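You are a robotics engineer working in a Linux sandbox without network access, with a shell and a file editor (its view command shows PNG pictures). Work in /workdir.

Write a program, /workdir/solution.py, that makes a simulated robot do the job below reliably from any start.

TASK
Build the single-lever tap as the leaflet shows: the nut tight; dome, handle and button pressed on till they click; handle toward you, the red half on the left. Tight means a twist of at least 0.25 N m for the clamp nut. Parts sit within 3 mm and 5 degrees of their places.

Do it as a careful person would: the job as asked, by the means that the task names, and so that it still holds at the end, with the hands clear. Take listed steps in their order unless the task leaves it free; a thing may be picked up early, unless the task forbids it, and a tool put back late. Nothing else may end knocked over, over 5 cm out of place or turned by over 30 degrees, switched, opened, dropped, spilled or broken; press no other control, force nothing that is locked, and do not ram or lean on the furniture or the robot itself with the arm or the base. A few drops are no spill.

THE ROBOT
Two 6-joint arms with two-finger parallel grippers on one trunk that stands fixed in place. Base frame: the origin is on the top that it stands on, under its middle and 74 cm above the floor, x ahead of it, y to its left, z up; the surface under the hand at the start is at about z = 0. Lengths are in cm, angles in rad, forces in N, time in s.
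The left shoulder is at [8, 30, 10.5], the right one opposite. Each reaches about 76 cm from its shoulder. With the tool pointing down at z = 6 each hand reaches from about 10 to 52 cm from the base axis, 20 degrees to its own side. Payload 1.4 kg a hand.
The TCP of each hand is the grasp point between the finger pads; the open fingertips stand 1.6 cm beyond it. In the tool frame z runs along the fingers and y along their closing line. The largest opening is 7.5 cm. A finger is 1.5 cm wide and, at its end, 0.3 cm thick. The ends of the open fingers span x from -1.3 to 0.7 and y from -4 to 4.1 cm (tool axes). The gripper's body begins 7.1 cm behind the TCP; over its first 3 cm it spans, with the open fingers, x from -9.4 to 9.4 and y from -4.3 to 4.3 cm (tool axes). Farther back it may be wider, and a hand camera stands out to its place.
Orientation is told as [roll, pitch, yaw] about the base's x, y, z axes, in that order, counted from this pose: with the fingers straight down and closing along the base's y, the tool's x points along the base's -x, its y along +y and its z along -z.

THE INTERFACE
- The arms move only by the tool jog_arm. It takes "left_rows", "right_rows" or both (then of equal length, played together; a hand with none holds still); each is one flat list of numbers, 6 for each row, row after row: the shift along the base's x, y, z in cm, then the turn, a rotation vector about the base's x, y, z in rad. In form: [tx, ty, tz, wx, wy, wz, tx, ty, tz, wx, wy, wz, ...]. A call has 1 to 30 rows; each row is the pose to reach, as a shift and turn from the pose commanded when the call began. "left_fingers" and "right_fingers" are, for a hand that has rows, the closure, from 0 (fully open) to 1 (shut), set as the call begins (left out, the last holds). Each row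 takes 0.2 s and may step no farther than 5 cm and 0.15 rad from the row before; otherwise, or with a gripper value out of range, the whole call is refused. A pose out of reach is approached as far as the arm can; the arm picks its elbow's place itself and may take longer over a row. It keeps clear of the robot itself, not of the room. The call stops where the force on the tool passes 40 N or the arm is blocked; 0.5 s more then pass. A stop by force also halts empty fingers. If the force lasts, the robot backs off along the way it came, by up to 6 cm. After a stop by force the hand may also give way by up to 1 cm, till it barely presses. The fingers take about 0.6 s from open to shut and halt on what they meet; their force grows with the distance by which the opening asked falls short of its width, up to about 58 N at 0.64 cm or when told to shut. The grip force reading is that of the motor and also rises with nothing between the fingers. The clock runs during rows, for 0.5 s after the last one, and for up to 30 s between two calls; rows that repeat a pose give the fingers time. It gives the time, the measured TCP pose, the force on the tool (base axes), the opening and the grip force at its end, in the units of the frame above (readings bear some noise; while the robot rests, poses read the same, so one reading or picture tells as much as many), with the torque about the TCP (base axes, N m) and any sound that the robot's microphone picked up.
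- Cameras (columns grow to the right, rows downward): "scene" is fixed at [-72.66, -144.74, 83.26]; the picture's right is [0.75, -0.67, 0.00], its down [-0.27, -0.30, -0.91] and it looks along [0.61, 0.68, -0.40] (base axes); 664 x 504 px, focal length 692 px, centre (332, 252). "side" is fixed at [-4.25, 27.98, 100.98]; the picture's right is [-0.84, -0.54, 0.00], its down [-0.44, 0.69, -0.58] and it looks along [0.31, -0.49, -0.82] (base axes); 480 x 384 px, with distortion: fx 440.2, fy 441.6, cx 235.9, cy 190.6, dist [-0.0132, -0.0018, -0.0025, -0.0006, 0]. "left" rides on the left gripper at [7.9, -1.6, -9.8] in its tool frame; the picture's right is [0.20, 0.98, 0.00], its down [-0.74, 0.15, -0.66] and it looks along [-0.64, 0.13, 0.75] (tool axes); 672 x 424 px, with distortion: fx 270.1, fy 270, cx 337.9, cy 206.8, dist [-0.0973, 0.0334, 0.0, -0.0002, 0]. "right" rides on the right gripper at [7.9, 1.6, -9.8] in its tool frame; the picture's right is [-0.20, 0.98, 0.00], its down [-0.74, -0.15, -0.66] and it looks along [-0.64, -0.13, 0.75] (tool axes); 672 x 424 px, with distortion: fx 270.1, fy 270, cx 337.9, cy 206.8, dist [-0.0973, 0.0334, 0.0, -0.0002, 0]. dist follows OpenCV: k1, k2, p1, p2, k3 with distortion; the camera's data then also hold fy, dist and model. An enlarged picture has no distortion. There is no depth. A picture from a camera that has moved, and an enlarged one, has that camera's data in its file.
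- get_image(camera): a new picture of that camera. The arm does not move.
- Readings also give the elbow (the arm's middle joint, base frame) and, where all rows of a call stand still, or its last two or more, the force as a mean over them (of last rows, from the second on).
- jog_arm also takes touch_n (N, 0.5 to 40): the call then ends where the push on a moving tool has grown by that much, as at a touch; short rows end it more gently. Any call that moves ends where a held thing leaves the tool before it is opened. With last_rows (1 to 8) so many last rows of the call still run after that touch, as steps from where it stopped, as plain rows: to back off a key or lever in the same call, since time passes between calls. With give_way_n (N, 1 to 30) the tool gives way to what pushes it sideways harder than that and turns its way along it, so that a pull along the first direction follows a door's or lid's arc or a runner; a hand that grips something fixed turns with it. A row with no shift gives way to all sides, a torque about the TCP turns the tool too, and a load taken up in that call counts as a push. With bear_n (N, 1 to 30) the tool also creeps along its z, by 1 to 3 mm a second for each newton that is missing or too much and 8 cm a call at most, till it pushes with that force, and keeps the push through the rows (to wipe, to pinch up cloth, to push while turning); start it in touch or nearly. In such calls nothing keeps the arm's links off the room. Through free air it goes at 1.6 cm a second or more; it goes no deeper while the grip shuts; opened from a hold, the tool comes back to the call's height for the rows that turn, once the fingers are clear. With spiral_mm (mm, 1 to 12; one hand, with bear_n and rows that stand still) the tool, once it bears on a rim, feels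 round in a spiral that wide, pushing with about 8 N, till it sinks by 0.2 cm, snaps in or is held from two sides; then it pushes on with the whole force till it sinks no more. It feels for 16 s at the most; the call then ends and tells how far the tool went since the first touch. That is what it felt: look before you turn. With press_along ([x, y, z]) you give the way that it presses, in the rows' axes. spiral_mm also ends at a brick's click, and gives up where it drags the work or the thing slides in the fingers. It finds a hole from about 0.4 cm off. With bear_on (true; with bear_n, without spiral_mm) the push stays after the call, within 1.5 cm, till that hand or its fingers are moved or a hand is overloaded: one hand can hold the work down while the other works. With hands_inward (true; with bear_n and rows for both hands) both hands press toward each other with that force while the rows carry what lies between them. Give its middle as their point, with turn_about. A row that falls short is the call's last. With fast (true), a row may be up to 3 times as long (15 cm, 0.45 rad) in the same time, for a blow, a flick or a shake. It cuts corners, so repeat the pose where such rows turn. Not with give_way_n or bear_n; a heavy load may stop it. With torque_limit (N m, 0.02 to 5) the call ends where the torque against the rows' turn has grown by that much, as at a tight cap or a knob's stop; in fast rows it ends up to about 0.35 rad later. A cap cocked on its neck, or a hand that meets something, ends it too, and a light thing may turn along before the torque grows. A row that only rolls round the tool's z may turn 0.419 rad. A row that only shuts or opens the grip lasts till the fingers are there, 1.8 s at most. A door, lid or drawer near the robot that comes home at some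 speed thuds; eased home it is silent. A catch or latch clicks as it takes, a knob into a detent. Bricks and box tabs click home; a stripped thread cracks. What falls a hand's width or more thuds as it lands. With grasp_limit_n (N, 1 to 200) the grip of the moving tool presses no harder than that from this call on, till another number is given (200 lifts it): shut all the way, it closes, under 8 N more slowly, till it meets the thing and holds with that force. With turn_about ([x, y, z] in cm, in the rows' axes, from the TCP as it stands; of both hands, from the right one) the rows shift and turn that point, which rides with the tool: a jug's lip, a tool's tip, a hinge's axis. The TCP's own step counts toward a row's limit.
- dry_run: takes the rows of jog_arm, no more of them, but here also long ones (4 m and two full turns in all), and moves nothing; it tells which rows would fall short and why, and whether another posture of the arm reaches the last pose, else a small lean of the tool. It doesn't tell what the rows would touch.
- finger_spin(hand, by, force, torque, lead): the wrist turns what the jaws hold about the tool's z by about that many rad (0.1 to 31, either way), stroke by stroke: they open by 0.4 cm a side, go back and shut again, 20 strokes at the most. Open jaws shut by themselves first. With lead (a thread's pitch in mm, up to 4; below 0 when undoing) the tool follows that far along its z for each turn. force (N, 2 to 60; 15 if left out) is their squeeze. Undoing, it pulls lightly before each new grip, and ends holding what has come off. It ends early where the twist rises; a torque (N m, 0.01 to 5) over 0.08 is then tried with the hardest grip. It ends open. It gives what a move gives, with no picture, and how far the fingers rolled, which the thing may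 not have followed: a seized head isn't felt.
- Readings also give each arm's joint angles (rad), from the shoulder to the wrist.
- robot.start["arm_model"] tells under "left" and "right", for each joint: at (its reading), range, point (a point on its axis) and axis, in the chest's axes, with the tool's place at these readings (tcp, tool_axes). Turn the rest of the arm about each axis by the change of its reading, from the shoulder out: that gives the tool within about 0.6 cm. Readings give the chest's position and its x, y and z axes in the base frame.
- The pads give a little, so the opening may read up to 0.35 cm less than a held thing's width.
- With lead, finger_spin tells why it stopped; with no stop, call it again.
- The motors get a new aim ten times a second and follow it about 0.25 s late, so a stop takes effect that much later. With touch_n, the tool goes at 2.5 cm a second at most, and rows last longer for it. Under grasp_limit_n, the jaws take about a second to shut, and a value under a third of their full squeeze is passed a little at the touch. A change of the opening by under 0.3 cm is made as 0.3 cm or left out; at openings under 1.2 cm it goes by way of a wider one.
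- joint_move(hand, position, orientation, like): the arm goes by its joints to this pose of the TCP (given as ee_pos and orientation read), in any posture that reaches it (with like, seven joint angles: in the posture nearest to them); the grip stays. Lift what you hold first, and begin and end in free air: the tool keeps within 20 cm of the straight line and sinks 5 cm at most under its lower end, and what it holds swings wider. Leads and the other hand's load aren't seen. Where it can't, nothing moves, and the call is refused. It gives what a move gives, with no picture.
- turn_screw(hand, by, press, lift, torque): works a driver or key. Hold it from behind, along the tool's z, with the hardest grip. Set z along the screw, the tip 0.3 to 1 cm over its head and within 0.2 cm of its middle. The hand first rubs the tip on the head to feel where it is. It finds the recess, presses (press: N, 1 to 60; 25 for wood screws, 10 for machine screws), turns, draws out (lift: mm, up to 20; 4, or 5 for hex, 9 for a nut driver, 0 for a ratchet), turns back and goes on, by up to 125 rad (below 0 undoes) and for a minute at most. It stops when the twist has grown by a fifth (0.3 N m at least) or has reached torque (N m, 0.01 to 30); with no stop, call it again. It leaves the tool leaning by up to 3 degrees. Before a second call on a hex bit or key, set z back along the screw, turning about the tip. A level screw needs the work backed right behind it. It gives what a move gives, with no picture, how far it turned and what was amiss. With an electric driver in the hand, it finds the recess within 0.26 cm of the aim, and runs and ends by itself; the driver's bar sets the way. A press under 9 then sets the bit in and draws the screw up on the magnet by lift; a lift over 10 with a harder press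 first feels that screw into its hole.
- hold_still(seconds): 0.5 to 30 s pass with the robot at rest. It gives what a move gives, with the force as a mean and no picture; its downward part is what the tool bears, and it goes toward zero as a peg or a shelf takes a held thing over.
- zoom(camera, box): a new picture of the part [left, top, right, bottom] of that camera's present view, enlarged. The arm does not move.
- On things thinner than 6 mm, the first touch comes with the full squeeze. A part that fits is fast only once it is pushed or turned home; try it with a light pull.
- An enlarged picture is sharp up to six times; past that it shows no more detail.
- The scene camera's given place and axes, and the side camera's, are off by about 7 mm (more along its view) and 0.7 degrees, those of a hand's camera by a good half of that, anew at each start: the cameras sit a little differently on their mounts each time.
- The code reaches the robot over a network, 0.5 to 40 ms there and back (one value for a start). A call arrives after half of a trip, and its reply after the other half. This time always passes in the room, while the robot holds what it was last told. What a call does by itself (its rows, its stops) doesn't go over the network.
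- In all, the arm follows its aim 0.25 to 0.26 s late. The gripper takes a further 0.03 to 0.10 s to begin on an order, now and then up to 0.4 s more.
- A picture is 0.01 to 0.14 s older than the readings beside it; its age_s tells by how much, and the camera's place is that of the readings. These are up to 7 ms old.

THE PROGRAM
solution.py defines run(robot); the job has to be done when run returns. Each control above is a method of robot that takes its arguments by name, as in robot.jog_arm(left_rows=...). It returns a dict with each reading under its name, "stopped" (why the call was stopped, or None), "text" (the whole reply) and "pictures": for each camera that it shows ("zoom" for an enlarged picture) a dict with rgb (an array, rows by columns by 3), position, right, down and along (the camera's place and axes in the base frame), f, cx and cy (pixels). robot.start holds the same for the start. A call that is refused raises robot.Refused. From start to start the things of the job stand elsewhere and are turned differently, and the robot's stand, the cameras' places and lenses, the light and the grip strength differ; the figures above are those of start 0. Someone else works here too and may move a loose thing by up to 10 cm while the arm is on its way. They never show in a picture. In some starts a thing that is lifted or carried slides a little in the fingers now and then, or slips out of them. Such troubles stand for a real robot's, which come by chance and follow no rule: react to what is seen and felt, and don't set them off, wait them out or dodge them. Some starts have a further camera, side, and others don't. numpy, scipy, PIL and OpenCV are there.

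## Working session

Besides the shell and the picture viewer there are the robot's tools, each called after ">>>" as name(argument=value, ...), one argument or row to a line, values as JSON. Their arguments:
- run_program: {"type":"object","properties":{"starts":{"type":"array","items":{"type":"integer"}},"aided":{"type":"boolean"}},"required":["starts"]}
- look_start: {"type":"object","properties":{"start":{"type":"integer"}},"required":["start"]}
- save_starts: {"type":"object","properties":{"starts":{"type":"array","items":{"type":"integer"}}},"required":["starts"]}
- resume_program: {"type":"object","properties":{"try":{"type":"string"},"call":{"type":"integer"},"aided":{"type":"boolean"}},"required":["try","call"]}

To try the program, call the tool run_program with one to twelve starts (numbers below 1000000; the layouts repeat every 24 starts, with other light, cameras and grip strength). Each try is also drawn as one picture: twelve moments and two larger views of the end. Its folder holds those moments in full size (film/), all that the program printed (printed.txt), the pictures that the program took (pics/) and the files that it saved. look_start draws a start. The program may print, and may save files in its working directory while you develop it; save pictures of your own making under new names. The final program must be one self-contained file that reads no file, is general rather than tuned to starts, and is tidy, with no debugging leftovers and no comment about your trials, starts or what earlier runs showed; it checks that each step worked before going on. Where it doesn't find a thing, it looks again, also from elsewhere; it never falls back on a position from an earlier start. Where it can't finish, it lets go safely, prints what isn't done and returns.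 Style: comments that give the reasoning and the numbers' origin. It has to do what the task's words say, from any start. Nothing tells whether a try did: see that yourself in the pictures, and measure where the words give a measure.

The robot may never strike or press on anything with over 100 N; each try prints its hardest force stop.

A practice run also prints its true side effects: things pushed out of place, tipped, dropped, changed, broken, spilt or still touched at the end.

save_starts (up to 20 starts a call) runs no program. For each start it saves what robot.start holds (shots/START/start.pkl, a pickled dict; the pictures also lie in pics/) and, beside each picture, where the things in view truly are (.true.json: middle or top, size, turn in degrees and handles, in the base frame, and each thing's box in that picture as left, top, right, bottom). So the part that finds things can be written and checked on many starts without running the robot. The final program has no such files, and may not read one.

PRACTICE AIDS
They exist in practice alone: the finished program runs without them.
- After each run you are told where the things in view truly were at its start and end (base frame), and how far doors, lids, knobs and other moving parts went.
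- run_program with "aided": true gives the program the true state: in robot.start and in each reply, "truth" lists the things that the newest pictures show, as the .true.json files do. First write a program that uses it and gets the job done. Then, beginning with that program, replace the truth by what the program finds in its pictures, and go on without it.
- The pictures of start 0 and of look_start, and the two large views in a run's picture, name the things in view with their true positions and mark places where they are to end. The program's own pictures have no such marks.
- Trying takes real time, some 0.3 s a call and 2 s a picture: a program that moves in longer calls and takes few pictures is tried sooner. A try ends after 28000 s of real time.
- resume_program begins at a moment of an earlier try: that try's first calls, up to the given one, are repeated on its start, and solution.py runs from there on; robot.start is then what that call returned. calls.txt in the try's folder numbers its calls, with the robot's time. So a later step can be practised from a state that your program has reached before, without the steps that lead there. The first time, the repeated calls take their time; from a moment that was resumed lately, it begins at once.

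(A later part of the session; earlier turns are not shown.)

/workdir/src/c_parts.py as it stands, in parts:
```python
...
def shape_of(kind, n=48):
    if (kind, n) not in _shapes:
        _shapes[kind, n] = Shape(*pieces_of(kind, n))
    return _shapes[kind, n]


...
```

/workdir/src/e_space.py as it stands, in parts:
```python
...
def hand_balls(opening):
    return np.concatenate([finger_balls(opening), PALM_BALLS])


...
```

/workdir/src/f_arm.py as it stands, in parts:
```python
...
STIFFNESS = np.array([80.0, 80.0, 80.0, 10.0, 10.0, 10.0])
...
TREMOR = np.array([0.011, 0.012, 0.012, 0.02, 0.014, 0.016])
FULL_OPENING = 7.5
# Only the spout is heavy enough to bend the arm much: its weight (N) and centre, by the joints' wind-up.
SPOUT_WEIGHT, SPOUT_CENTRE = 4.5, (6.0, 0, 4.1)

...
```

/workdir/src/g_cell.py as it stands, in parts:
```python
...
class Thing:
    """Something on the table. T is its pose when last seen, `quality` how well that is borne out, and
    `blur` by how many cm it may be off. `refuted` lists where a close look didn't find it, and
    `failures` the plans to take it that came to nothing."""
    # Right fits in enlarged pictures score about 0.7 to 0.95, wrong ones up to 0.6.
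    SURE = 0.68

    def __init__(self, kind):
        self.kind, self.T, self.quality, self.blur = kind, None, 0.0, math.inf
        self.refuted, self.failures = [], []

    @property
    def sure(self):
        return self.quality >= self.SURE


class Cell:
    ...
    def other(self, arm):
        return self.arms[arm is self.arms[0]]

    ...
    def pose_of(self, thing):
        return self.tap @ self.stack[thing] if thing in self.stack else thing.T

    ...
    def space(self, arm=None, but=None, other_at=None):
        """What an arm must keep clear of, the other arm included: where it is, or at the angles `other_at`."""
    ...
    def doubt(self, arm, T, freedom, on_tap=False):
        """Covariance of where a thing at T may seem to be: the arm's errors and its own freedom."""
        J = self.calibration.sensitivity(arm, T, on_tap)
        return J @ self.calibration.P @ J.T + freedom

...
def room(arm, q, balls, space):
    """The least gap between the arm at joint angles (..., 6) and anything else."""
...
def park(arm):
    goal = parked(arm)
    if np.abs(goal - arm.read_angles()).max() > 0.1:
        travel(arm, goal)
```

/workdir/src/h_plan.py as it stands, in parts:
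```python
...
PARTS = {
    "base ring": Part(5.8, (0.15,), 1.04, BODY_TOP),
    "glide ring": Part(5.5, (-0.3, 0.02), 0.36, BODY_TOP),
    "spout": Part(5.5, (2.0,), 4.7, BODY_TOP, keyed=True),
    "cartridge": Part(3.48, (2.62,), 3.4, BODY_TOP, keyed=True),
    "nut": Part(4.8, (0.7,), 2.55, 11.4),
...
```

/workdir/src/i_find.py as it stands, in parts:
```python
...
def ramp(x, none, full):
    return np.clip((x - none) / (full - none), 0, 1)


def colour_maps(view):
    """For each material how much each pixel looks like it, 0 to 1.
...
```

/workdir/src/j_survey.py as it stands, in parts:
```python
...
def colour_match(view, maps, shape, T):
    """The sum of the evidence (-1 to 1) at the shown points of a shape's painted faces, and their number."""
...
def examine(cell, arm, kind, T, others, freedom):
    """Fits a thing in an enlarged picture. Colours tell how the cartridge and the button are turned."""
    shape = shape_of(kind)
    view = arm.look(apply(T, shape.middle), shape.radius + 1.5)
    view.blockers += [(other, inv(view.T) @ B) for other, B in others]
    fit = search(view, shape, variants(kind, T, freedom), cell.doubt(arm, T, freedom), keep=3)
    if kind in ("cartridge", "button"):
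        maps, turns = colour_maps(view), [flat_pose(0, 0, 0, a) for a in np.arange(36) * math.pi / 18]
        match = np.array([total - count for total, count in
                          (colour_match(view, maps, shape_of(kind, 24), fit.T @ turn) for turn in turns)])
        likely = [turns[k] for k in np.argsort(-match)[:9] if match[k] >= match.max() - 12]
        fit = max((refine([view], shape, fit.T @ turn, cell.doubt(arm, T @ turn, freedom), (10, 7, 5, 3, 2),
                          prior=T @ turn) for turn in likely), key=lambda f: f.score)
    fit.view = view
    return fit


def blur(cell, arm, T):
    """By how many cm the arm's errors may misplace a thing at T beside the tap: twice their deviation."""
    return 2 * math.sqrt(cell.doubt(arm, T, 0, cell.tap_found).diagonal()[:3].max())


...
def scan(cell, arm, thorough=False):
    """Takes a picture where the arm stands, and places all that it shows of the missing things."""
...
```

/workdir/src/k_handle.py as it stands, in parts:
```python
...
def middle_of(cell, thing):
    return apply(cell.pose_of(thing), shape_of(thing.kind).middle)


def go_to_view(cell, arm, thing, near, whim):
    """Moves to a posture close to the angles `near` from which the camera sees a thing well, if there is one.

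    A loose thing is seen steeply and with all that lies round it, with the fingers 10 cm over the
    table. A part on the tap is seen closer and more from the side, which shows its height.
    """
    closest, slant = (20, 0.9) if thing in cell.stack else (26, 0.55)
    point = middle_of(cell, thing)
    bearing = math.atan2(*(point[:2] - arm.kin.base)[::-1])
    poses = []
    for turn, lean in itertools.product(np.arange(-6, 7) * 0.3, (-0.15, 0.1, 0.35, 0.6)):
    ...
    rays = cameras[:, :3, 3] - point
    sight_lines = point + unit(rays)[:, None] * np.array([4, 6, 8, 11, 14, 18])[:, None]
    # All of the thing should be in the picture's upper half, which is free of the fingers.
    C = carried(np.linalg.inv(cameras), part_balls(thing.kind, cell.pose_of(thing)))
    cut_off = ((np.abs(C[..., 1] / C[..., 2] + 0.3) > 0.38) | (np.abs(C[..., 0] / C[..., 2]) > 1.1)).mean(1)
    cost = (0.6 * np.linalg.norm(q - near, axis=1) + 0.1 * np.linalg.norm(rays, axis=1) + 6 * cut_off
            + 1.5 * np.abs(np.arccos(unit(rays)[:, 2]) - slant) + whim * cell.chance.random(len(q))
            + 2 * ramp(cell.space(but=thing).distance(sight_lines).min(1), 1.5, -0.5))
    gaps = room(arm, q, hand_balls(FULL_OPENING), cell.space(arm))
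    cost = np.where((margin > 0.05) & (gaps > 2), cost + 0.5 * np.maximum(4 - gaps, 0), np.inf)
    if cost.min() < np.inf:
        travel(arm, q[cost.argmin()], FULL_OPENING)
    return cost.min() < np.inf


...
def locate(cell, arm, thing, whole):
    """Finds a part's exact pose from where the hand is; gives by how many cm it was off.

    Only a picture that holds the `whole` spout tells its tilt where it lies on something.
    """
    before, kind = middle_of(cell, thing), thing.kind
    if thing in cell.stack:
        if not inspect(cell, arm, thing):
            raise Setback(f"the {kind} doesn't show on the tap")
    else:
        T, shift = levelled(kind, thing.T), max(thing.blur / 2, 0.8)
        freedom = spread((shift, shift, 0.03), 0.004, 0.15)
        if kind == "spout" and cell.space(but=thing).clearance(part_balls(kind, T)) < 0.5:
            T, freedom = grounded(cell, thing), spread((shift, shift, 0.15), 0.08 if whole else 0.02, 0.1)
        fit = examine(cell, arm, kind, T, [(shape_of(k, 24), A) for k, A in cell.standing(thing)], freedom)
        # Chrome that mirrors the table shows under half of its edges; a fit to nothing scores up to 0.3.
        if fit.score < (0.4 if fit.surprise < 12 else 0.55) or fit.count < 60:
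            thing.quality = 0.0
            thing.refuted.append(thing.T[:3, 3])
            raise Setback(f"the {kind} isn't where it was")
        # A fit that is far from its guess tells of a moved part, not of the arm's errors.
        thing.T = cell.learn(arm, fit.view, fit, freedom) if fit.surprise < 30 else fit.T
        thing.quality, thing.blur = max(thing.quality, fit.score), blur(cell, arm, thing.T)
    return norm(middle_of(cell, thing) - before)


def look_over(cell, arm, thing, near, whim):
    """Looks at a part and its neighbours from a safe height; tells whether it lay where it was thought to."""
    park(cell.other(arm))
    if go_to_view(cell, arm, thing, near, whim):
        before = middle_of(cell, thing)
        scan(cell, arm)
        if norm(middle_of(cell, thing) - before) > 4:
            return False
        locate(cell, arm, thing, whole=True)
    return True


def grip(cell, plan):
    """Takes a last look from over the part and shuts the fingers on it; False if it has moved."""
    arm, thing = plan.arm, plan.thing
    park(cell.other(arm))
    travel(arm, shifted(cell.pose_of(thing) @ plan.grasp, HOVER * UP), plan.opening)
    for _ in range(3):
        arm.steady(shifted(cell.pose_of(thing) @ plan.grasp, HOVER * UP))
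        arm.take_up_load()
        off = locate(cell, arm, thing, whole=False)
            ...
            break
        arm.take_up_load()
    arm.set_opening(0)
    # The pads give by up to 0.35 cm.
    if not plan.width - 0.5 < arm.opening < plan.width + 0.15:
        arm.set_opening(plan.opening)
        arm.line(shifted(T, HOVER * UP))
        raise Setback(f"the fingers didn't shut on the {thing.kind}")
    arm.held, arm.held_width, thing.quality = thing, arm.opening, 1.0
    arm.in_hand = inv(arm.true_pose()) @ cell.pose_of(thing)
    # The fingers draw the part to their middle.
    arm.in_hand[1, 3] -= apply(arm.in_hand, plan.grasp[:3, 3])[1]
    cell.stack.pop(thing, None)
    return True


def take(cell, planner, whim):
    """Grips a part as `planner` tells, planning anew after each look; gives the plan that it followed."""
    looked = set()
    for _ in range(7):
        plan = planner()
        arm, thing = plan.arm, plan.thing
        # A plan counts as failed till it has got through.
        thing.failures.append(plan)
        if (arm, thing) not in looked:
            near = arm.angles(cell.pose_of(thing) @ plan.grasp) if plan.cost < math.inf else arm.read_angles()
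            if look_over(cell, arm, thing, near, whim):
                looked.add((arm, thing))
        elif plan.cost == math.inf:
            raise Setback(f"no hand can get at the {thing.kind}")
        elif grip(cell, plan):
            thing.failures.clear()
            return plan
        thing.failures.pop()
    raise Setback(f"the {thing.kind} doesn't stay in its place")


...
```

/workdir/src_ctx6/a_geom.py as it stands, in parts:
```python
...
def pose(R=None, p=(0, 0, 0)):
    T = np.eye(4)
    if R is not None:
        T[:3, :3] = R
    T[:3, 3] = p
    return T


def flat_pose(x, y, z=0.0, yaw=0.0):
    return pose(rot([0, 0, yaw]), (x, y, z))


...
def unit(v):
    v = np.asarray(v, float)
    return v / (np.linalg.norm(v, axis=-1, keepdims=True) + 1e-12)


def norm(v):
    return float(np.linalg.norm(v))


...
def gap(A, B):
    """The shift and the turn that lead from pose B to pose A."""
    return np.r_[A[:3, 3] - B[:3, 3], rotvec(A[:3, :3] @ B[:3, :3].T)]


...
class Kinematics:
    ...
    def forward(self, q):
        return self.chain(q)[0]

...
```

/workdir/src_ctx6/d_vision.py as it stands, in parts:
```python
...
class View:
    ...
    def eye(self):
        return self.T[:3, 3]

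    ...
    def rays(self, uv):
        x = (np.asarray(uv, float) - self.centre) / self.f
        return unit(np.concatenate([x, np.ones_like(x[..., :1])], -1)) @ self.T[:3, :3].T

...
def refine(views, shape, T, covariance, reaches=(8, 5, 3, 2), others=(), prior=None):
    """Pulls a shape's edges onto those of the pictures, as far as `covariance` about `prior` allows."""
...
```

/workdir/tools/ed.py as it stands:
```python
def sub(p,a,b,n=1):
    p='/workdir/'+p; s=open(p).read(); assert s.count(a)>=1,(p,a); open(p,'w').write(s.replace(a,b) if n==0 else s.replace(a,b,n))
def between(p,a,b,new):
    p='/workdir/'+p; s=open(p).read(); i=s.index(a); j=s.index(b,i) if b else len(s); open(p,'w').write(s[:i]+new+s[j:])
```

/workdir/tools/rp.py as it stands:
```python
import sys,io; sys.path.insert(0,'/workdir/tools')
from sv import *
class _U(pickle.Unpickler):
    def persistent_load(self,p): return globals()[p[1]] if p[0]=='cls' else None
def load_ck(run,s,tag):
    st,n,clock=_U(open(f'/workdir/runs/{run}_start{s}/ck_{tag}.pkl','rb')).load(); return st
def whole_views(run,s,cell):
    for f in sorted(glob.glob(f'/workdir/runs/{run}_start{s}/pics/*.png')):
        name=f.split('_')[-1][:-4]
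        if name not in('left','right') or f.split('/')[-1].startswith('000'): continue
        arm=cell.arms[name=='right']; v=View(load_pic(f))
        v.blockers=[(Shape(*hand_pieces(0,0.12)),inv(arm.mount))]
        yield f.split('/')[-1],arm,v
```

```bash
cd /workdir && cat src/i_find.py
```

```text
# -------------------------------------------------------------- finding things
# What things stand on; these two are never explained away.
TABLE, BOARD = PAPER + 1, PAPER + 2
# How each kind comes to rest, apart from its turn about the upright. The spout sits on its peg,
# stands on its hub and its nose, or lies on either side.
RESTS = {kind: [np.eye(4)] for kind in SOLIDS}
RESTS["glide ring"] = [pose(p=(0, 0, 1.6))]
RESTS["spout"] = [pose(p=(0, 0, 1.2)), pose(rot([0, 0.35, 0]), (0, 0, 0.94))] + [
    pose(rot([side * math.pi / 2, 0, 0]) @ rot([0, 0, -0.1 * side]), (0, 0, 2.75)) for side in (1, -1)]
USUAL = {kind: len(rests) for kind, rests in RESTS.items()}
# The further rests are tried only for a thing that has gone from its place.
RESTS["glide ring"].append(np.eye(4))
# The rests in which a part may be put down on the bare table.
SET_DOWN = {kind: [np.eye(4)] for kind in PARTS}
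SET_DOWN["spout"] = RESTS["spout"][1:4]
ROUND = ("base ring", "glide ring", "nut", "dome")
# Things that look the same after half a turn.
TWOFOLD = ("tap", "ribbed board")


def rest_of(kind, T):
    return int(np.argmin([norm((T - rest)[2] * (1, 1, 1, 0.2)) for rest in RESTS[kind]]))


def levelled(kind, T):
    """The pose without the height and tilt that a fit's errors gave it."""
    rest = RESTS[kind][rest_of(kind, T)]
    return flat_pose(T[0, 3], T[1, 3], 0, yaw_of(T @ inv(rest))) @ rest


def at_rest(kind, T):
    """The spout may lie on other things, so its height and tilt are kept."""
    return T if kind == "spout" else levelled(kind, T)


def ramp(x, none, full):
    return np.clip((x - none) / (full - none), 0, 1)


def colour_maps(view):
    """For each material how much each pixel looks like it, 0 to 1.

    The measures are log(red/green) and log(blue/green); the limits lie between the clusters that
    the materials form in them. The teal table serves as the reference for cast and brightness.
    """
    red, green, blue = np.log(view.smooth + 8).transpose(2, 0, 1)
    u, v = red - green, blue - green
    teal = (u < -0.2) & (np.abs(v - 0.04) < 0.15)
    cast, level = (np.median(v[teal]) - 0.04, np.median(green[teal])) if teal.sum() > 500 else (0, 4.7)
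    u, v, light = u + cast, v - cast, green - level
    yellow = -v - 1.7 * u
    maps = {TABLE: ramp(u, -0.07, -0.15) * ramp(np.abs(v - 0.04), 0.2, 0.12),
            BLUE: ramp(v, 0.18, 0.3), RED: ramp(u + np.minimum(v, 0), 0.15, 0.3),
            BRASS: ramp(yellow, 0.06, 0.18) * ramp(v, -0.12, -0.22),
            WOOD: ramp(v, -0.07, -0.15) * ramp(u, 0, 0.05) * ramp(yellow, 0.25, 0.12)}
    coloured = np.maximum.reduce([maps[m] for m in (BLUE, RED, BRASS, WOOD)])
    maps[CHROME] = (1 - maps[TABLE]) * (1 - 0.8 * coloured)
    maps[WHITE] = (1 - maps[TABLE]) * (1 - coloured) * ramp(light, 0.1, 0.45)
    maps[YELLOW], maps[BOARD] = np.maximum(maps[BRASS], maps[WOOD]), maps[WOOD]
    return maps


def silhouette(view, bodies, grow):
    """The pixels that (shape, pose in the camera's axes) bodies cover, and `grow` more round them."""
    mask = np.zeros(view.rgb.shape[:2], np.uint8)
    for shape, A in bodies:
        corners = apply(A, shape.vertices)[shape.quads]
        for quad in np.round(view.pixels(corners[corners[..., 2].min(1) > 0.5])).astype(np.int32):
            cv2.fillConvexPoly(mask, quad, 1)
    return cv2.dilate(mask, np.ones((2 * grow + 1,) * 2)) > 0


def spread_out(points, count):
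    """`count` of the points, each taken as far as may be from those before it."""
    chosen, far = [], np.full(len(points), np.inf)
    for _ in range(count):
        chosen.append(points[far.argmax()])
        far = np.minimum(far, np.linalg.norm(points - chosen[-1], axis=1))
    return np.array(chosen)


_templates = {}


def template(kind, rest):
    """Groups (material, points): the thing's own materials, then a band of the ground round it.

    A point of the surface lies within the outline from every side, so one template serves all
    views. Of chrome only the top counts, for its sides mirror the table. A point of the band has
    two heights: the thing may hide its foot or its top, but never both.
    """
    if (kind, rest) not in _templates:
        shape, T = shape_of(kind, 24), RESTS[kind][rest]
        P, face = shape.surface_points(math.sqrt(shape.areas.sum() / 3000))
        P, material, up = apply(T, P), shape.material[face], shape.normals[face] @ T[2, :3]
        shown = (up > np.where(np.isin(material, (CHROME, WOOD)), 0.5, -0.5)) & ~np.isin(material, (BLACK, YELLOW))
        tree = cKDTree(P[:, :2])
        # Of a board, only what is clear of the things that stand on it.
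        covered = np.array([P[column, 2].max() for column in tree.query_ball_point(P[:, :2], 0.35)]) > P[:, 2] + 0.3
        shown &= ~(covered & (material == WOOD))
        # A lever, a tube or a peg is a group of its own, so that it can't be missing unnoticed.
        key = 2 * material + (face >= shape.main_faces)
        keys = np.unique(key[shown])
        groups = [(k // 2, spread_out(P[shown & (key == k)], 40 // len(keys))[:, None]) for k in keys]
        band = 0.6 + 0.06 * shape.radius
        x, y = (np.arange(P[:, k].min() - 2 * band, P[:, k].max() + 2 * band, band / 3) for k in (0, 1))
        around = np.stack(np.meshgrid(x, y), -1).reshape(-1, 2)
        around = spread_out(around[np.abs(tree.query(around)[0] - band) < band / 4], 32)
        heights = [P[column, 2] for column in tree.query_ball_point(around, 2 * band)]
        pairs = np.array([[(*p, z.min()), (*p, z.max())] for p, z in zip(around, heights)])
        groups.append((BOARD if (kind, rest) == ("glide ring", 0) else TABLE, pairs))
        _templates[kind, rest] = groups
    return _templates[kind, rest]


def borne_out(groups, evidence_at):
    """For each group of a template how well the evidence bears it out, 0 to 1; what is hidden gives 0.5."""
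    means = np.array([sum(functools.reduce(np.maximum, [evidence_at(material, p) for p in pair]) for pair in points)
                      / len(points) for material, points in groups])
    return np.maximum(0.5 + 0.5 * means, 0)


class Sight:
    """What one picture says about the table's top: evidence for each material, from -1 to 1.

    Pixels that the robot hides, or that a known thing explains, say 0.
    """
    RANGE = 85.0

    def __init__(self, view):
        self.view, maps = view, colour_maps(view)
        free = ~silhouette(view, view.blockers, 3)
        self.evidence = {m: ((2 * p - 1) * free).astype(np.float32) for m, p in maps.items()}
        # Teal things in the room are small beside the table.
        teal = cv2.morphologyEx(((maps[TABLE] > 0.5) & free).astype(np.uint8), cv2.MORPH_OPEN, np.ones((5, 5)))
        _, labels, stats, _ = cv2.connectedComponentsWithStats(teal)
        areas = np.r_[0, stats[1:, cv2.CC_STAT_AREA]]
        v, u = np.nonzero((areas > max(0.1 * areas.max(), 500))[labels][::3, ::3])
        self.table_pixels = 3 * np.stack([u, v], 1).astype(np.int32)
        # Beyond the table's outline the walls look like chrome and the floor like wood.
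        over = np.zeros(free.shape, np.uint8)
        if len(u):
            cv2.fillConvexPoly(over, cv2.convexHull(self.table_pixels), 1)
        for m in (CHROME, WHITE, WOOD, RED):
            self.evidence[m] = np.where(over, self.evidence[m], np.minimum(self.evidence[m], 0))

    def table_points(self):
        P = self.view.on_level(self.table_pixels, 0)
        return P[np.linalg.norm(P - self.view.eye, axis=1) < self.RANGE, :2]

    def explain(self, shape, T):
        """Takes a found thing out of the evidence for its own materials."""
        body, own = (shape, inv(self.view.T) @ T), set(shape.material)
        mask, pale = silhouette(self.view, [body], 2), {CHROME, WHITE}
        for m, evidence in self.evidence.items():
            if m in (TABLE, BOARD):
                evidence[mask] = np.maximum(evidence[mask], 0.3)
            elif m in own or PAPER in own or m in pale and own & pale:
                evidence[mask] = np.minimum(evidence[mask], 0)
        self.view.blockers.append(body)

    def explained(self):
        return [(shape, self.view.T @ A) for shape, A in self.view.blockers[2:]]

    def agreement(self, kind, T):
        rest = rest_of(kind, T)
        T = T @ inv(RESTS[kind][rest])

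        def evidence_at(material, point):
            uv = self.view.project(apply(T, point))
            return self.evidence[material][round(uv[1]), round(uv[0])] if self.view.inside(uv, 0) else 0.0
        shares = borne_out(template(kind, rest), evidence_at)
        return math.sqrt(shares.mean() * shares.min())

    def candidates(self, kind, rest, count):
        """The likeliest poses of a kind on the table."""
        view, shape, points = self.view, shape_of(kind, 24), self.table_points()
        if len(points) < 50:
            return []
        step = 0.3 if shape.radius < 2 else 0.5 if shape.radius < 8 else 0.7
        hull = cv2.convexHull(points.astype(np.float32))[:, 0]
        lo, hi = hull.min(0) - 4, hull.max(0) + 4
        nx, ny = ((hi - lo) / step).astype(int)
        pad = int(2.2 * shape.radius / step) + 8
        allowed = cv2.fillConvexPoly(np.zeros((ny, nx), np.uint8), np.round((hull - lo) / step).astype(np.int32), 1)
        allowed = cv2.dilate(allowed, np.ones((int(8 / step),) * 2))
        K = np.array([[view.f, 0, view.centre[0]], [0, view.f, view.centre[1]], [0, 0, 1]])
        A, levels = inv(view.T), {}

        def from_above(material, cell):
            """For each place on the grid the evidence at a point that lies `cell` steps off it."""
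            i, j, h = cell
            if (material, h) not in levels:
                H = K @ np.c_[A[:3, :2] * step, apply(A, np.append(lo - pad * step, h * step))]
                levels[material, h] = cv2.warpPerspective(self.evidence[material], H, (nx + 2 * pad, ny + 2 * pad),
                                                          flags=cv2.INTER_LINEAR | cv2.WARP_INVERSE_MAP)
            return levels[material, h][pad + j:pad + j + ny, pad + i:pad + i + nx]

        turns = 1 if kind in ROUND else 12 if shape.radius < 5 else 48
        yaws = np.arange(turns // (1 + (kind in TWOFOLD))) * 2 * math.pi / turns
        groups = template(kind, rest)
        votes = allowed * np.array([
            borne_out([(m, np.round(points @ rot([0, 0, yaw]).T / step).astype(int).tolist()) for m, points in groups],
                      from_above).prod(0) for yaw in yaws]) ** (1 / len(groups))
        found, apart = [], int(max(2.5, 0.25 * shape.radius) / step)
        for _ in range(count):
            k, j, i = np.unravel_index(votes.argmax(), votes.shape)
            if votes[k, j, i] < 0.55:
                break
            found.append(flat_pose(*(lo + step * np.array([i, j])), 0, yaws[k]) @ RESTS[kind][rest])
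            votes[:, max(j - apart, 0):j + apart + 1, max(i - apart, 0):i + apart + 1] = 0
        return found


# Where the leaflet's title and twelve drawings darken the paper, in squares of 1.5 cm.
PRINT = np.array([[".+#".index(c) for c in row] for row in """
    .+###############+..........
    .++++++++++++++++...........
    ....+.......++.....++....++.
    ....##....++....++.....++...
    ...+##+...##...++#+...+##...
    .######.+###+..+###+..+##+..
    ..+###++++#+++++##+++.+#++..
    .......++++++++++++++...+...
    .......+.....+.....+#.....+.
    ..........+.................
    ...++.....+.....##.....##...
    ...##.....++....+#.....##...
    ...++....+++....+#.....#+...
    .......+.....+..+....++++...
    .......+.....+...#....+##+..
    ...+............+#....####..
    ..........+.....+#+...+##+..
    ...++..........#####........
    ..++#+...+++....+##+........
    """.split()], np.float32)


def match_print(view, planes):
    """Lays a picture onto leaning planes, and slides the leaflet's print over each; gives the best Fit.

    The print may slide 30 cm sideways, and 4.5 cm up or down to make up for the camera's error of pitch.
    """
    (rows, columns), up, sideways = PRINT.shape, 3, 20
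    i, j = np.mgrid[-up:rows + up, -sideways:columns + sideways]
    grid = apply(SHEET, np.stack([0 * i, 1.5 * j - 20.25, 28.95 - 1.5 * i], -1))
    uv = np.concatenate([view.project(apply(T, grid)) for T in planes]).astype(np.float32)
    # Brass, wood and grey all are darkest in blue.
    ink = -np.log(cv2.GaussianBlur(view.smooth[..., 2], (0, 0), 2) + 8)
    free = (~silhouette(view, view.blockers, 5)).astype(np.float32)
    ink, free = (cv2.remap(layer, uv, None, cv2.INTER_NEAREST) for layer in (ink - ink.mean(), free))
    # A normalised correlation over the squares that show.
    n, p, pp, k, kp, kk = (cv2.matchTemplate(free * ink ** a, PRINT ** b, cv2.TM_CCORR)
                           for a, b in ((0, 0), (0, 1), (0, 2), (1, 0), (1, 1), (2, 0)))
    match = (n * kp - k * p) / np.sqrt(np.maximum((n * pp - p * p) * (n * kk - k * k), 1))
    match *= np.sqrt(np.clip(n / (0.4 * PRINT.size), 0, 1)) * (np.arange(len(n)) % len(i) <= 2 * up)[:, None]
    row, column = np.unravel_index(match.argmax(), match.shape)
    slid = SHEET[:3, :3] @ (0, 1.5 * (column - sideways), 1.5 * (up - row % len(i)))
    return Fit(planes[row // len(i)] @ pose(p=slid), float(match.max()))
```

```bash
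cd /workdir && python - <<'E'
import sys; sys.path.insert(0,'tools')
from ed import *
sub('src/j_survey.py','''    """Fits a thing in an enlarged picture. Colours tell how the cartridge and the button are turned."""''','''    """Fits a thing in an enlarged picture. Colours tell how the cartridge and the button are turned.

    The cartridge's stem is square, so with its rib hidden a `rival` turn may fit as well as the one at T.
    """''')
between('src/j_survey.py','''    if kind in ("cartridge", "button"):
        maps''','''    fit.view = view''','''    fits = [fit]
    if kind in ("cartridge", "button"):
        maps, turns = colour_maps(view), [flat_pose(0, 0, 0, a) for a in np.arange(36) * math.pi / 18]
        match = np.array([total - count for total, count in
                          (colour_match(view, maps, shape_of(kind, 24), fit.T @ turn) for turn in turns)])
        likely = [turns[k] for k in np.argsort(-match)[:16] if match[k] >= match.max() - 12]
        fits = [refine([view], shape, fit.T @ turn, cell.doubt(arm, T @ turn, freedom), (10, 7, 5, 3, 2),
                       prior=T @ turn) for turn in likely]
    fit = max(fits, key=lambda f: f.score - 0.08 * (norm(gap(f.T, T)[3:]) > 0.6))
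    fit.rival = any(f.score > fit.score - 0.08 and norm(gap(f.T, fit.T)[3:]) > 0.6 for f in fits)
''')
E
sed -n '/^def examine/,/^def blur/p' src/j_survey.py; cat tools/ed.py
cat > tools/weigh.py <<'E'
import sys,json,glob; sys.path.insert(0,'/workdir/tools')
from rp import *
from scipy.optimize import least_squares
rows=[]
for run in sys.argv[1:]:
  for f in glob.glob(f'/workdir/runs/{run}_start*/weigh.txt'):
    s=int(f.split('start')[-1].split('/')[0]); cell=load_ck(run,s,'p1')['cell']
    for l in open(f):
        r=json.loads(l); r['A']=cell.arms[r['arm']=='right']; r['s']=s; rows.append(r)
for kind in PARTS:
    R=[r for r in rows if r['kind']==kind]
    if not R: continue
    X=[];Y=[]
    for r in R:
        q=np.array(r['read']); T=r['A'].kin.forward(q+1e-5*np.eye(7,6)); e=(T@np.array(r['in_hand']))[:,2,:]/100
        X.append((e[6]-e[:6])/1e-5/STIFFNESS[:,None]); Y.append(q-np.array(r['sent']))
    X=np.array(X);Y=np.array(Y)
    f=least_squares(lambda p:((X@p-Y)/TREMOR).ravel(),np.zeros(4),loss='cauchy',f_scale=.3)
    print(kind,len(R),'W %.2f'%f.x[3],'centre',(f.x[:3]/f.x[3]).round(2),'resid',np.median(np.abs(X@f.x-Y),0).round(4))
    if kind=='spout':
        for r,x,y in list(zip(R,X,Y))[:30]: print(r['s'],r['n'],(x@f.x).round(3),y.round(3))
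E
python tools/weigh.py 027
```

```text
def examine(cell, arm, kind, T, others, freedom):
    """Fits a thing in an enlarged picture. Colours tell how the cartridge and the button are turned.

    The cartridge's stem is square, so with its rib hidden a `rival` turn may fit as well as the one at T.
    """
    shape = shape_of(kind)
    view = arm.look(apply(T, shape.middle), shape.radius + 1.5)
    view.blockers += [(other, inv(view.T) @ B) for other, B in others]
    fit = search(view, shape, variants(kind, T, freedom), cell.doubt(arm, T, freedom), keep=3)
    fits = [fit]
    if kind in ("cartridge", "button"):
        maps, turns = colour_maps(view), [flat_pose(0, 0, 0, a) for a in np.arange(36) * math.pi / 18]
        match = np.array([total - count for total, count in
                          (colour_match(view, maps, shape_of(kind, 24), fit.T @ turn) for turn in turns)])
        likely = [turns[k] for k in np.argsort(-match)[:16] if match[k] >= match.max() - 12]
        fits = [refine([view], shape, fit.T @ turn, cell.doubt(arm, T @ turn, freedom), (10, 7, 5, 3, 2),
                       prior=T @ turn) for turn in likely]
    fit = max(fits, key=lambda f: f.score - 0.08 * (norm(gap(f.T, T)[3:]) > 0.6))
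    fit.rival = any(f.score > fit.score - 0.08 and norm(gap(f.T, fit.T)[3:]) > 0.6 for f in fits)
    fit.view = view
    return fit


def blur(cell, arm, T):
def sub(p,a,b,n=1):
    p='/workdir/'+p; s=open(p).read(); assert s.count(a)>=1,(p,a); open(p,'w').write(s.replace(a,b) if n==0 else s.replace(a,b,n))
def between(p,a,b,new):
    p='/workdir/'+p; s=open(p).read(); i=s.index(a); j=s.index(b,i) if b else len(s); open(p,'w').write(s[:i]+new+s[j:])
base ring 4 W 0.07 centre [  -6.08   50.37 3136.19] resid [0.001 0.003 0.001 0.001 0.001 0.001]
glide ring 6 W -0.01 centre [   627.55   -195.32 -35422.62] resid [0.001 0.003 0.002 0.001 0.001 0.001]
spout 19 W 3.98 centre [5.37 0.33 4.2 ] resid [0.001 0.003 0.004 0.004 0.003 0.004]
0 121 [0.    0.021 0.015 0.022 0.011 0.001] [-0.001  0.016  0.009  0.007  0.012  0.   ]
0 125 [-0.     0.018  0.017  0.039 -0.001  0.006] [0.012 0.025 0.016 0.036 0.014 0.018]
0 126 [-0.     0.018  0.017  0.039  0.     0.006] [ 0.001  0.023  0.021  0.041 -0.001  0.002]
0 127 [0.    0.018 0.017 0.039 0.    0.006] [-0.003  0.021  0.015  0.046 -0.003  0.003]
0 128 [0.    0.018 0.017 0.039 0.    0.006] [-0.001  0.022  0.015  0.048 -0.002  0.002]
0 129 [0.    0.018 0.017 0.04  0.    0.006] [-0.003  0.023  0.015  0.04  -0.003  0.   ]
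0 130 [0.    0.019 0.017 0.041 0.    0.006] [0.001 0.016 0.008 0.037 0.    0.004]
0 147 [ 0.     0.017  0.012 -0.002  0.047 -0.007] [-0.001  0.013  0.004 -0.003  0.026 -0.003]
0 151 [ 0.     0.021  0.013  0.018 -0.056  0.016] [-0.002  0.05  -0.012  0.015 -0.015  0.034]
0 152 [-0.     0.021  0.014  0.019 -0.055  0.015] [-0.001  0.024  0.01   0.022 -0.061  0.015]
0 153 [-0.     0.021  0.013  0.019 -0.055  0.016] [ 0.     0.023  0.014  0.016 -0.057  0.016]
0 154 [-0.     0.021  0.013  0.019 -0.055  0.016] [ 0.003  0.02   0.009  0.028 -0.055  0.019]
0 155 [ 0.     0.021  0.013  0.019 -0.055  0.016] [ 0.001  0.021  0.009  0.025 -0.056  0.016]
0 156 [-0.     0.021  0.013  0.019 -0.056  0.016] [ 0.002  0.02   0.003  0.023 -0.04   0.012]
0 171 [ 0.     0.023  0.016  0.024  0.    -0.   ] [ 0.001  0.017  0.008  0.012 -0.001 -0.002]
0 175 [-0.     0.012  0.01  -0.018  0.003  0.001] [ 0.004  0.022  0.025 -0.014 -0.     0.007]
0 177 [ 0.     0.012  0.01  -0.023  0.004  0.001] [ 0.002  0.011  0.01  -0.024  0.007  0.005]
0 179 [-0.     0.012  0.01  -0.023  0.004  0.001] [-0.     0.015  0.008 -0.025  0.005 -0.004]
0 183 [ 0.     0.012  0.01  -0.022  0.004  0.001] [ 0.002  0.009  0.017 -0.035  0.007  0.002]
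```

```bash
cd /workdir && python - <<'E'
import sys; sys.path.insert(0,'tools')
from ed import *
sub('src/f_arm.py','4.5, (6.0, 0, 4.1)','4.0, (5.4, 0, 4.2)')
sub('src/g_cell.py','''    `blur` by how many cm it may be off. `refuted` lists where a close look didn't find it, and
    `failures` the plans to take it that came to nothing."""''','''    `blur` by how many cm it may be off; `rival` is set where another turn would look the same.
    `refuted` lists where a close look didn't find it, and `failures` the plans to take it that came to nothing."""''')
sub('src/g_cell.py','''        self.refuted, self.failures = [], []''','''        self.rival, self.refuted, self.failures = False, [], []''')
sub('src/k_handle.py','''def go_to_view(cell, arm, thing, near, whim):
    """Moves to a posture close to the angles `near` from which the camera sees a thing well, if there is one.
''','''def go_to_view(cell, arm, thing, near, whim, used=()):
    """Moves to a posture close to the angles `near` from which the camera sees a thing well, if there is one,
    and from another side than from the places `used`.
''')
sub('src/k_handle.py','''    gaps = room(arm, q, hand_balls(FULL_OPENING), cell.space(arm))
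    cost = np.where((margin''','''    for eye in used:
        cost += 6 * ramp(unit(rays[:, :2]) @ unit((eye - point)[:2]), math.cos(0.9), 1)
    gaps = room(arm, q, hand_balls(FULL_OPENING), cell.space(arm))
    cost = np.where((margin''')
sub('src/k_handle.py','''    """Finds a part's exact pose from where the hand is; gives by how many cm it was off.
''','''    """Finds a part's exact pose from where the hand is; gives by how many cm it was off, a turn
    counted as the way of a fingertip 4 cm out.
''')
sub('src/k_handle.py','''    before, kind = middle_of(cell, thing), thing.kind
''','''    kind, middle = thing.kind, pose(p=shape_of(thing.kind).middle)
    before = cell.pose_of(thing) @ middle
''')
sub('src/k_handle.py','''        thing.quality, thing.blur = max(thing.quality, fit.score), blur(cell, arm, thing.T)
    return norm(middle_of(cell, thing) - before)''','''        thing.quality, thing.blur, thing.rival = max(thing.quality, fit.score), blur(cell, arm, thing.T), fit.rival
    off = gap(cell.pose_of(thing) @ middle, before)
    return max(norm(off[:3]), 4 * norm(off[3:]))''')
between('src/k_handle.py','''    park(cell.other(arm))
    if go_to_view(cell, arm, thing, near, whim):''','''def grip(''','''    park(cell.other(arm))
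    used = []
    while len(used) < 3 and go_to_view(cell, arm, thing, near, whim, used):
        before = middle_of(cell, thing)
        used.append(scan(cell, arm).eye)
        if norm(middle_of(cell, thing) - before) > 4:
            return False
        locate(cell, arm, thing, whole=True)
        if not thing.rival:
            break
    return True


''')
sub('src/k_handle.py','''    arm.held, arm.held_width, thing.quality = thing, arm.opening, 1.0
''','''    arm.held, arm.held_width, thing.quality, thing.rival = thing, arm.opening, 1.0, False
''')
sub('src/k_handle.py','''            thing.failures.clear()
            return plan
        thing.failures.pop()''','''            thing.failures.clear()
            return plan
        else:
            looked.clear()
        thing.failures.pop()''')
sub('src/k_handle.py','for _ in range(7):\n        plan = planner()','for _ in range(9):\n        plan = planner()')
E
python tools/build.py exp/dev.py exp/full.py; grep -n "CHECKPOINT" runs/027_start0/out.txt; cat src/d_vision.py | sed -n 1,60p
```

```text
40:[29 19s] CHECKPOINT p1 call 29
98:[61 79s] CHECKPOINT p2 call 61
158:[88 132s] CHECKPOINT p3 call 88
314:[196 369s] CHECKPOINT p4 call 196
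371:[221 418s] CHECKPOINT p5 call 221
# --------------------------------------------------------------------- vision
class View:
    """A picture without distortion, and the pose of its camera."""

    def __init__(self, picture, T=None):
        rgb, self.f = picture["rgb"], float(picture["f"])
        self.centre = np.array([picture["cx"], picture["cy"]], float) - 0.5
        if picture.get("dist") is not None:
            K = np.array([[self.f, 0, self.centre[0]], [0, picture.get("fy", self.f), self.centre[1]], [0, 0, 1]])
            square = K.copy()
            square[1, 1] = self.f
            rgb = cv2.undistort(rgb, K, np.array(picture["dist"], float), None, square)
        self.rgb = rgb
        self.size = np.array(rgb.shape[1::-1])
        self.smooth = cv2.GaussianBlur(rgb.astype(np.float32), (0, 0), 0.7)
        axes = np.array([picture["right"], picture["down"], picture["along"]], float).T
        self.T = pose(Rotation.from_matrix(axes).as_matrix(), picture["position"]) if T is None else T
        # An edge within this many pixels counts as found: 1.3, or 0.25 mm at the hand's distance.
        self.tolerance = max(1.3, self.f * 0.025 / 13)
        self.blockers = []  # (shape, pose in the camera's axes) of what stands in the way
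        self._responses = None

    @property
    def eye(self):
        return self.T[:3, 3]

    def pixels(self, C):
        return self.centre + self.f * C[..., :2] / np.maximum(C[..., 2:], 0.3)

    def project(self, P):
        return self.pixels(apply(inv(self.T), P))

    def rays(self, uv):
        x = (np.asarray(uv, float) - self.centre) / self.f
        return unit(np.concatenate([x, np.ones_like(x[..., :1])], -1)) @ self.T[:3, :3].T

    def on_level(self, uv, z):
        d = self.rays(uv)
        return self.eye + d * ((z - self.eye[2]) / np.minimum(d[..., 2:], -1e-3))

    def inside(self, uv, margin=2):
        return ((uv >= margin) & (uv <= self.size - 1 - margin)).all(-1)

    def sample(self, uv):
        uv = np.asarray(uv, np.float32)
        flat = cv2.remap(self.smooth, uv.reshape(len(uv), -1, 2), None, cv2.INTER_LINEAR,
                         borderMode=cv2.BORDER_REPLICATE)
        return flat.reshape(uv.shape[:-1] + (3,))

    def hidden(self, C, bodies):
        """Which points lie behind a face of one of the (shape, pose) bodies, all in the camera's axes."""
        out = np.zeros(len(C), bool)
        if not len(C):
            return out
        x = (C[:, :2] / C[:, 2:]).astype(np.float32)
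        for shape, A in bodies:
            front = shape.facing(inv(A)[:3, 3])
            corners = apply(A, shape.vertices)[shape.quads[front]]
            normals = shape.normals[front] @ A[:3, :3].T
            q = (corners[..., :2] / np.maximum(corners[..., 2:], 0.05)).astype(np.float32)
```

```bash
cd /workdir && echo runs/027_start0/ck_p5.pkl > resume.txt
```

```text
(no output)
```

>>> resume_program(
  try="027_start0",
  call=221,
  aided=true,
)

```text
start 0: the program ran to its end; ended at 1007 s after 334 calls; force stops 0; side effects: none; picture: runs/028_start0/film.png
truly, at the start (base frame, cm): base ring middle [28.4, -24.1, 0.6], turned -95.0 degrees; glide ring middle [18.0, 5.1, 1.8], turned -12.0 degrees; tap spout middle [48.3, 15.0, 2.0], turned 94.0 degrees; glide ring middle [16.1, -3.7, 1.8], turned -12.0 degrees; tap cartridge middle [57.5, -49.3, 3.0], turned 61.0 degrees; clamp nut middle [22.6, -35.9, 1.3], turned -31.0 degrees; dome cover middle [25.8, -64.2, 1.8], turned 6.0 degrees; tap handle middle [27.0, -46.1, 1.7], turned 131.0 degrees; red and blue button middle [41.3, -34.2, 0.5], turned -99.0 degrees; single-lever tap leaflet middle [60.0, -20.2, 13.3], turned -88.0 degrees; peg board middle [41.2, 4.9, 2.9], turned -96.0 degrees; ribbed board middle [17.0, 0.7, 0.8], turned -102.0 degrees
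truly, at the end (base frame, cm): base ring middle [37.0, -25.5, 2.3], turned -83.0 degrees; glide ring middle [37.0, -25.5, 8.4], turned -89.0 degrees; tap spout middle [29.4, -25.6, 7.7], turned -89.0 degrees; glide ring middle [37.1, -25.5, 3.1], turned -75.0 degrees; tap cartridge middle [36.8, -25.5, 11.0], turned -91.0 degrees; clamp nut middle [37.0, -25.5, 10.5], turned -62.0 degrees; dome cover middle [37.0, -25.5, 10.4], turned 85.0 degrees; tap handle middle [33.8, -25.6, 14.4], turned -88.0 degrees; red and blue button middle [36.9, -25.5, 15.2], turned -89.0 degrees
cartridge: the cartridge isn't where it was
dome: stopped in row 6 (right hand): the held thing left the tool; the commanded pose is now the measured one
[]
```

```bash
cd /workdir && grep -v "steady\|  see\|fit tap" runs/028_start0/out.txt | sed -n 1,62p | cut -c1-170; grep -n -B14 -A12 "SETBACK stopped" runs/028_start0/out.txt | cut -c1-170
```

```text
[221 418s] CHECKPOINT p5 call 221
[221 418s] ===== advance cartridge
[221 418s] plan cartridge right cost 4.6 VIA lean 0.82 open 5.3 at [ 57.76 -49.38] target [ 44.07 -53.88   0.    -2.09]
[221 418s] plan cartridge right cost 4.6 VIA lean 0.82 open 5.3 at [ 57.76 -49.38] target [ 44.07 -53.88   0.    -2.09]
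[222 426s] view cartridge right [ 48.94 -49.17  16.14] lean 0.59
[223 426s] SCAN right [-0.47  0.42  1.24  0.93  1.34 -0.34] missing [] o1
[224 426s]    fit cartridge score 0.92 n 366 surprise 1 [-0.01  0.02  0.   -0.28 -0.02 -3.45] LOCATE o2
[224 426s] located cartridge off 0.24 [ 57.71 -49.33  -0.  ]
[224 426s]    TRUE tap cartridge [57.5, -49.3, 3.0] yaw 61.0 tilt 0 [0.0, 6.0]
[224 426s] plan cartridge right cost 4.6 VIA lean 0.82 open 5.3 at [ 57.71 -49.33] target [ 44.07 -53.88   0.    -2.09]
[224 426s] GRIP cartridge right cost 4.6 VIA lean 0.82 open 5.3 at [ 57.71 -49.33] target [ 44.07 -53.88   0.    -2.09]
[227 432s]    fit cartridge score 0.86 n 337 surprise 1 [-0.02  0.1  -0.06 -0.18 -0.08  1.89] LOCATE o3
[227 432s] located cartridge off 0.57 [ 57.69 -49.22  -0.01]
[227 432s]    TRUE tap cartridge [57.5, -49.3, 3.0] yaw 61.0 tilt 0 [0.0, 6.0]
[229 436s]    fit cartridge score 0.87 n 348 surprise 1 [ 0.    0.   -0.04 -0.17 -0.04  2.85] LOCATE o4
[229 436s] located cartridge off 0.20 [ 57.69 -49.2   -0.01]
[229 436s]    TRUE tap cartridge [57.5, -49.3, 3.0] yaw 61.0 tilt 0 [0.0, 6.0]
[232 444s] gripped True 3.31 58.5 [-0.48  0.64  1.47  0.32  1.07 -0.51] [ 0.04  0.04  0.12  0.11 -0.44 -0.09]
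[234 448s]    fit cartridge score 0.84 n 267 surprise 2 [ 0.17 -0.   -0.03  0.2  -0.92  0.2 ]  o5
[234 448s]    TRUE tap cartridge [57.3, -49.3, 7.7] yaw 61.0 tilt 1 [4.7, 10.7]
[234 448s] PUT_DOWN cartridge
[236 452s]    fit cartridge score 0.91 n 266 surprise 0 [-0.   -0.02 -0.01 -0.14  0.06  0.24]  o6
[236 452s]    TRUE tap cartridge [43.8, -53.9, 7.8] yaw -25.0 tilt 2 [4.8, 10.9]
[241 466s] LET_GO cartridge [ 44.47 -54.05   0.06]
[243 469s] plan cartridge right cost 1.7 final lean 0.48 open 5.3 at [ 44.47 -54.05] target [-0.  0.  8.  0.]
[243 469s] plan cartridge right cost 1.7 final lean 0.48 open 5.3 at [ 44.47 -54.05] target [-0.  0.  8.  0.]
[244 474s] view cartridge right [ 39.12 -54.68  18.43] lean 0.35
[245 474s] SCAN right [-0.67  0.46  1.01  1.38  1.34 -0.68] missing [] o7
[246 474s]    fit cartridge score 0.89 n 401 surprise 1 [ 0.02 -0.03  0.01 -0.38 -0.13  0.44] LOCATE o8
[246 474s] located cartridge off 0.04 [ 44.62 -53.77   0.  ]
[246 474s]    TRUE tap cartridge [44.1, -53.9, 3.0] yaw -26.0 tilt 0 [0.0, 6.0]
[246 474s] plan cartridge right cost 1.8 final lean 0.48 open 5.3 at [ 44.62 -53.77] target [-0.  0.  8.  0.]
[246 474s] GRIP cartridge right cost 1.8 final lean 0.48 open 5.3 at [ 44.62 -53.77] target [-0.  0.  8.  0.]
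[249 479s]    fit cartridge score 0.12 n 348 surprise 15 [  1.94   2.25   0.04  -0.     0.   -10.12] LOCATE o9
[249 479s] SETBACK the cartridge isn't where it was
[249 479s] SURVEY ['cartridge']
[251 482s]    offers cartridge ['0.77/0.58 off 6']
[252 482s]    fit cartridge score 0.95 n 500 surprise 4 [-0.26  0.04  0.09 -0.56  0.08  3.43] col 0.59 share 1.00 EX q 0.80 range 48 off 6.0 yaw -87 o10
[252 482s] SCAN right [-0.9  -0.28  1.89  1.48  1.56 -0.  ] missing [] o11
[252 482s] plan cartridge right cost 3.5 final lean 0.72 open 5.3 at [ 51.68 -47.98] target [ 0. -0.  8.  0.]
[252 482s] plan cartridge right cost 3.5 final lean 0.72 open 5.3 at [ 51.68 -47.98] target [ 0. -0.  8.  0.]
[253 487s] view cartridge right [ 43.77 -52.96  16.01] lean 0.57
[254 487s] SCAN right [-0.66  0.53  1.03  1.33  1.03 -1.11] missing [] o12
[255 487s]    fit cartridge score 0.91 n 410 surprise 0 [-0.07  0.02 -0.01 -0.05 -0.05  0.29] LOCATE o13
[255 487s] located cartridge off 0.07 [ 51.79 -47.74  -0.  ]
[255 487s]    TRUE tap cartridge [51.3, -48.0, 3.0] yaw -27.0 tilt 0 [0.0, 6.0]
[255 487s] plan cartridge right cost 3.5 final lean 0.72 open 5.3 at [ 51.79 -47.74] target [ 0. -0.  8.  0.]
[255 487s] GRIP cartridge right cost 3.5 final lean 0.72 open 5.3 at [ 51.79 -47.74] target [ 0. -0.  8.  0.]
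[258 492s]    fit cartridge score 0.88 n 436 surprise 1 [-0.08 -0.14 -0.06  0.1  -0.03  0.04] LOCATE o14
[258 492s] located cartridge off 0.16 [ 51.72 -47.88  -0.01]
[258 492s]    TRUE tap cartridge [51.3, -48.0, 3.0] yaw -27.0 tilt 0 [0.0, 6.0]
[263 505s] gripped True 3.31 58.2 [-0.55  0.78  1.12  1.09  0.83 -1.35] [ 0.06 -0.02 -0.1  -0.2   0.21  0.22]
[265 509s]    fit cartridge score 0.85 n 342 surprise 1 [ 0.08  0.04  0.02  0.23 -0.32  0.08]  o15
[265 509s]    TRUE tap cartridge [50.9, -47.9, 7.5] yaw -27.0 tilt 1 [4.5, 10.6]
[265 509s] APPROACH cartridge
[267 514s]    fit cartridge score 0.95 n 339 surprise 0 [ 0.06 -0.02  0.01 -0.06 -0.46  0.14]  o16
[269 517s]    fit cartridge score 0.91 n 223 surprise 0 [-0.03  0.01  0.02 -0.19 -0.41 -0.09]  o18
[269 517s] done approach True
[269 517s]    TRUE tap cartridge [36.7, -25.5, 15.0] yaw -90.0 tilt 1 [11.9, 18.0]
[269 517s] SLIDE_ON cartridge 10.3
[271 520s]    fit cartridge score 0.92 n 228 surprise 0 [-0.01  0.    0.01 -0.08 -0.15 -0.08]  o20
[273 524s]    fit cartridge score 0.91 n 225 surprise 0 [ 0.   -0.    0.   -0.1  -0.19 -0.04]  o22
285-[441 800s] plan dome right cost 1.2 final lean 0.36 open 7.3 at [ 26.15 -64.49] target [ 0.    0.    8.62 -1.83]
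286-[441 800s] GRIP dome right cost 1.2 final lean 0.36 open 7.3 at [ 26.15 -64.49] target [ 0.    0.    8.62 -1.83]
287-[443 805s]   steady [ 0.05 -0.02  0.28 -0.41 -0.18 -0.05]
288-[444 805s]    fit dome score 0.69 n 328 surprise 2 [-0.03  0.07  0.11 -0.05  0.18 -1.4 ] LOCATE o48
289-[444 805s] located dome off 0.10 [ 26.14 -64.43   0.02]
290-[444 805s]    TRUE dome cover [25.8, -64.2, 1.8] yaw 6.0 tilt 0 [0.0, 3.6]
291-[445 808s]   steady [ 0.01  0.09  0.    0.27 -0.13  0.3 ]
292-[446 812s]   steady [ 0.06  0.03  0.09  0.03 -0.06 -0.04]
293-[447 813s] gripped True 5.33 58.1 [-1.05  0.36  1.8   0.63  1.55 -0.  ] [-0.01  0.01  0.08  0.03 -0.05  0.01]
294-[448 817s]   steady [-0.01 -0.03 -0.17  0.34  0.1   0.16]
295-[449 817s]    fit dome score 0.94 n 241 surprise 2 [-0.07  0.05  0.15 -0.1   0.29 -0.32]  o49
296-[449 817s]    TRUE dome cover [25.8, -64.2, 6.6] yaw 6.0 tilt 1 [4.8, 8.4]
297-[449 817s] APPROACH dome
298-[450 819s]   TEXT jog_arm stopped in row 6 (right hand): the held thing left the tool; the commanded pose is now the measured one
299:[450 819s] SETBACK stopped in row 6 (right hand): the held thing left the tool; the commanded pose is now the measured one
300-[451 820s] SURVEY ['dome']
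301-[453 823s]    offers dome ['0.88/0.95 off 9']
302-[454 823s]    fit dome score 0.84 n 280 surprise 2 [-0.08  0.1   0.15 -0.31  0.08 -1.58] col 0.95 share 1.00 EX q 0.90 range 42 off 8.6 yaw 83 o50
303-[454 823s] SCAN right [-0.9  -0.43  1.78  1.46  1.57  0.  ] missing [] o51
304-[454 823s] plan dome right cost 1.2 final lean 0.36 open 7.3 at [ 32.24 -58.52] target [ 0.    0.    8.62 -2.09]
305-[454 823s] plan dome right cost 1.3 final lean 0.24 open 7.3 at [ 32.24 -58.52] target [-0.   -0.    8.62 -2.36]
306-[455 826s] view dome right [ 26.79 -54.58  14.84] lean 0.09
307-[456 826s] SCAN right [-0.84  0.26  1.43  1.36  1.54 -0.31] missing [] o52
308-[457 826s]    fit dome score 0.80 n 315 surprise 2 [-0.02 -0.    0.08 -0.23  0.16  2.07] LOCATE o53
309-[457 826s] located dome off 0.14 [ 32.37 -58.26   0.01]
310-[457 826s]    TRUE dome cover [31.9, -58.2, 1.8] yaw 30.0 tilt 0 [0.0, 3.6]
311-[457 826s] plan dome right cost 1.3 final lean 0.24 open 7.3 at [ 32.37 -58.26] target [-0.   -0.    8.62 -2.09]
```

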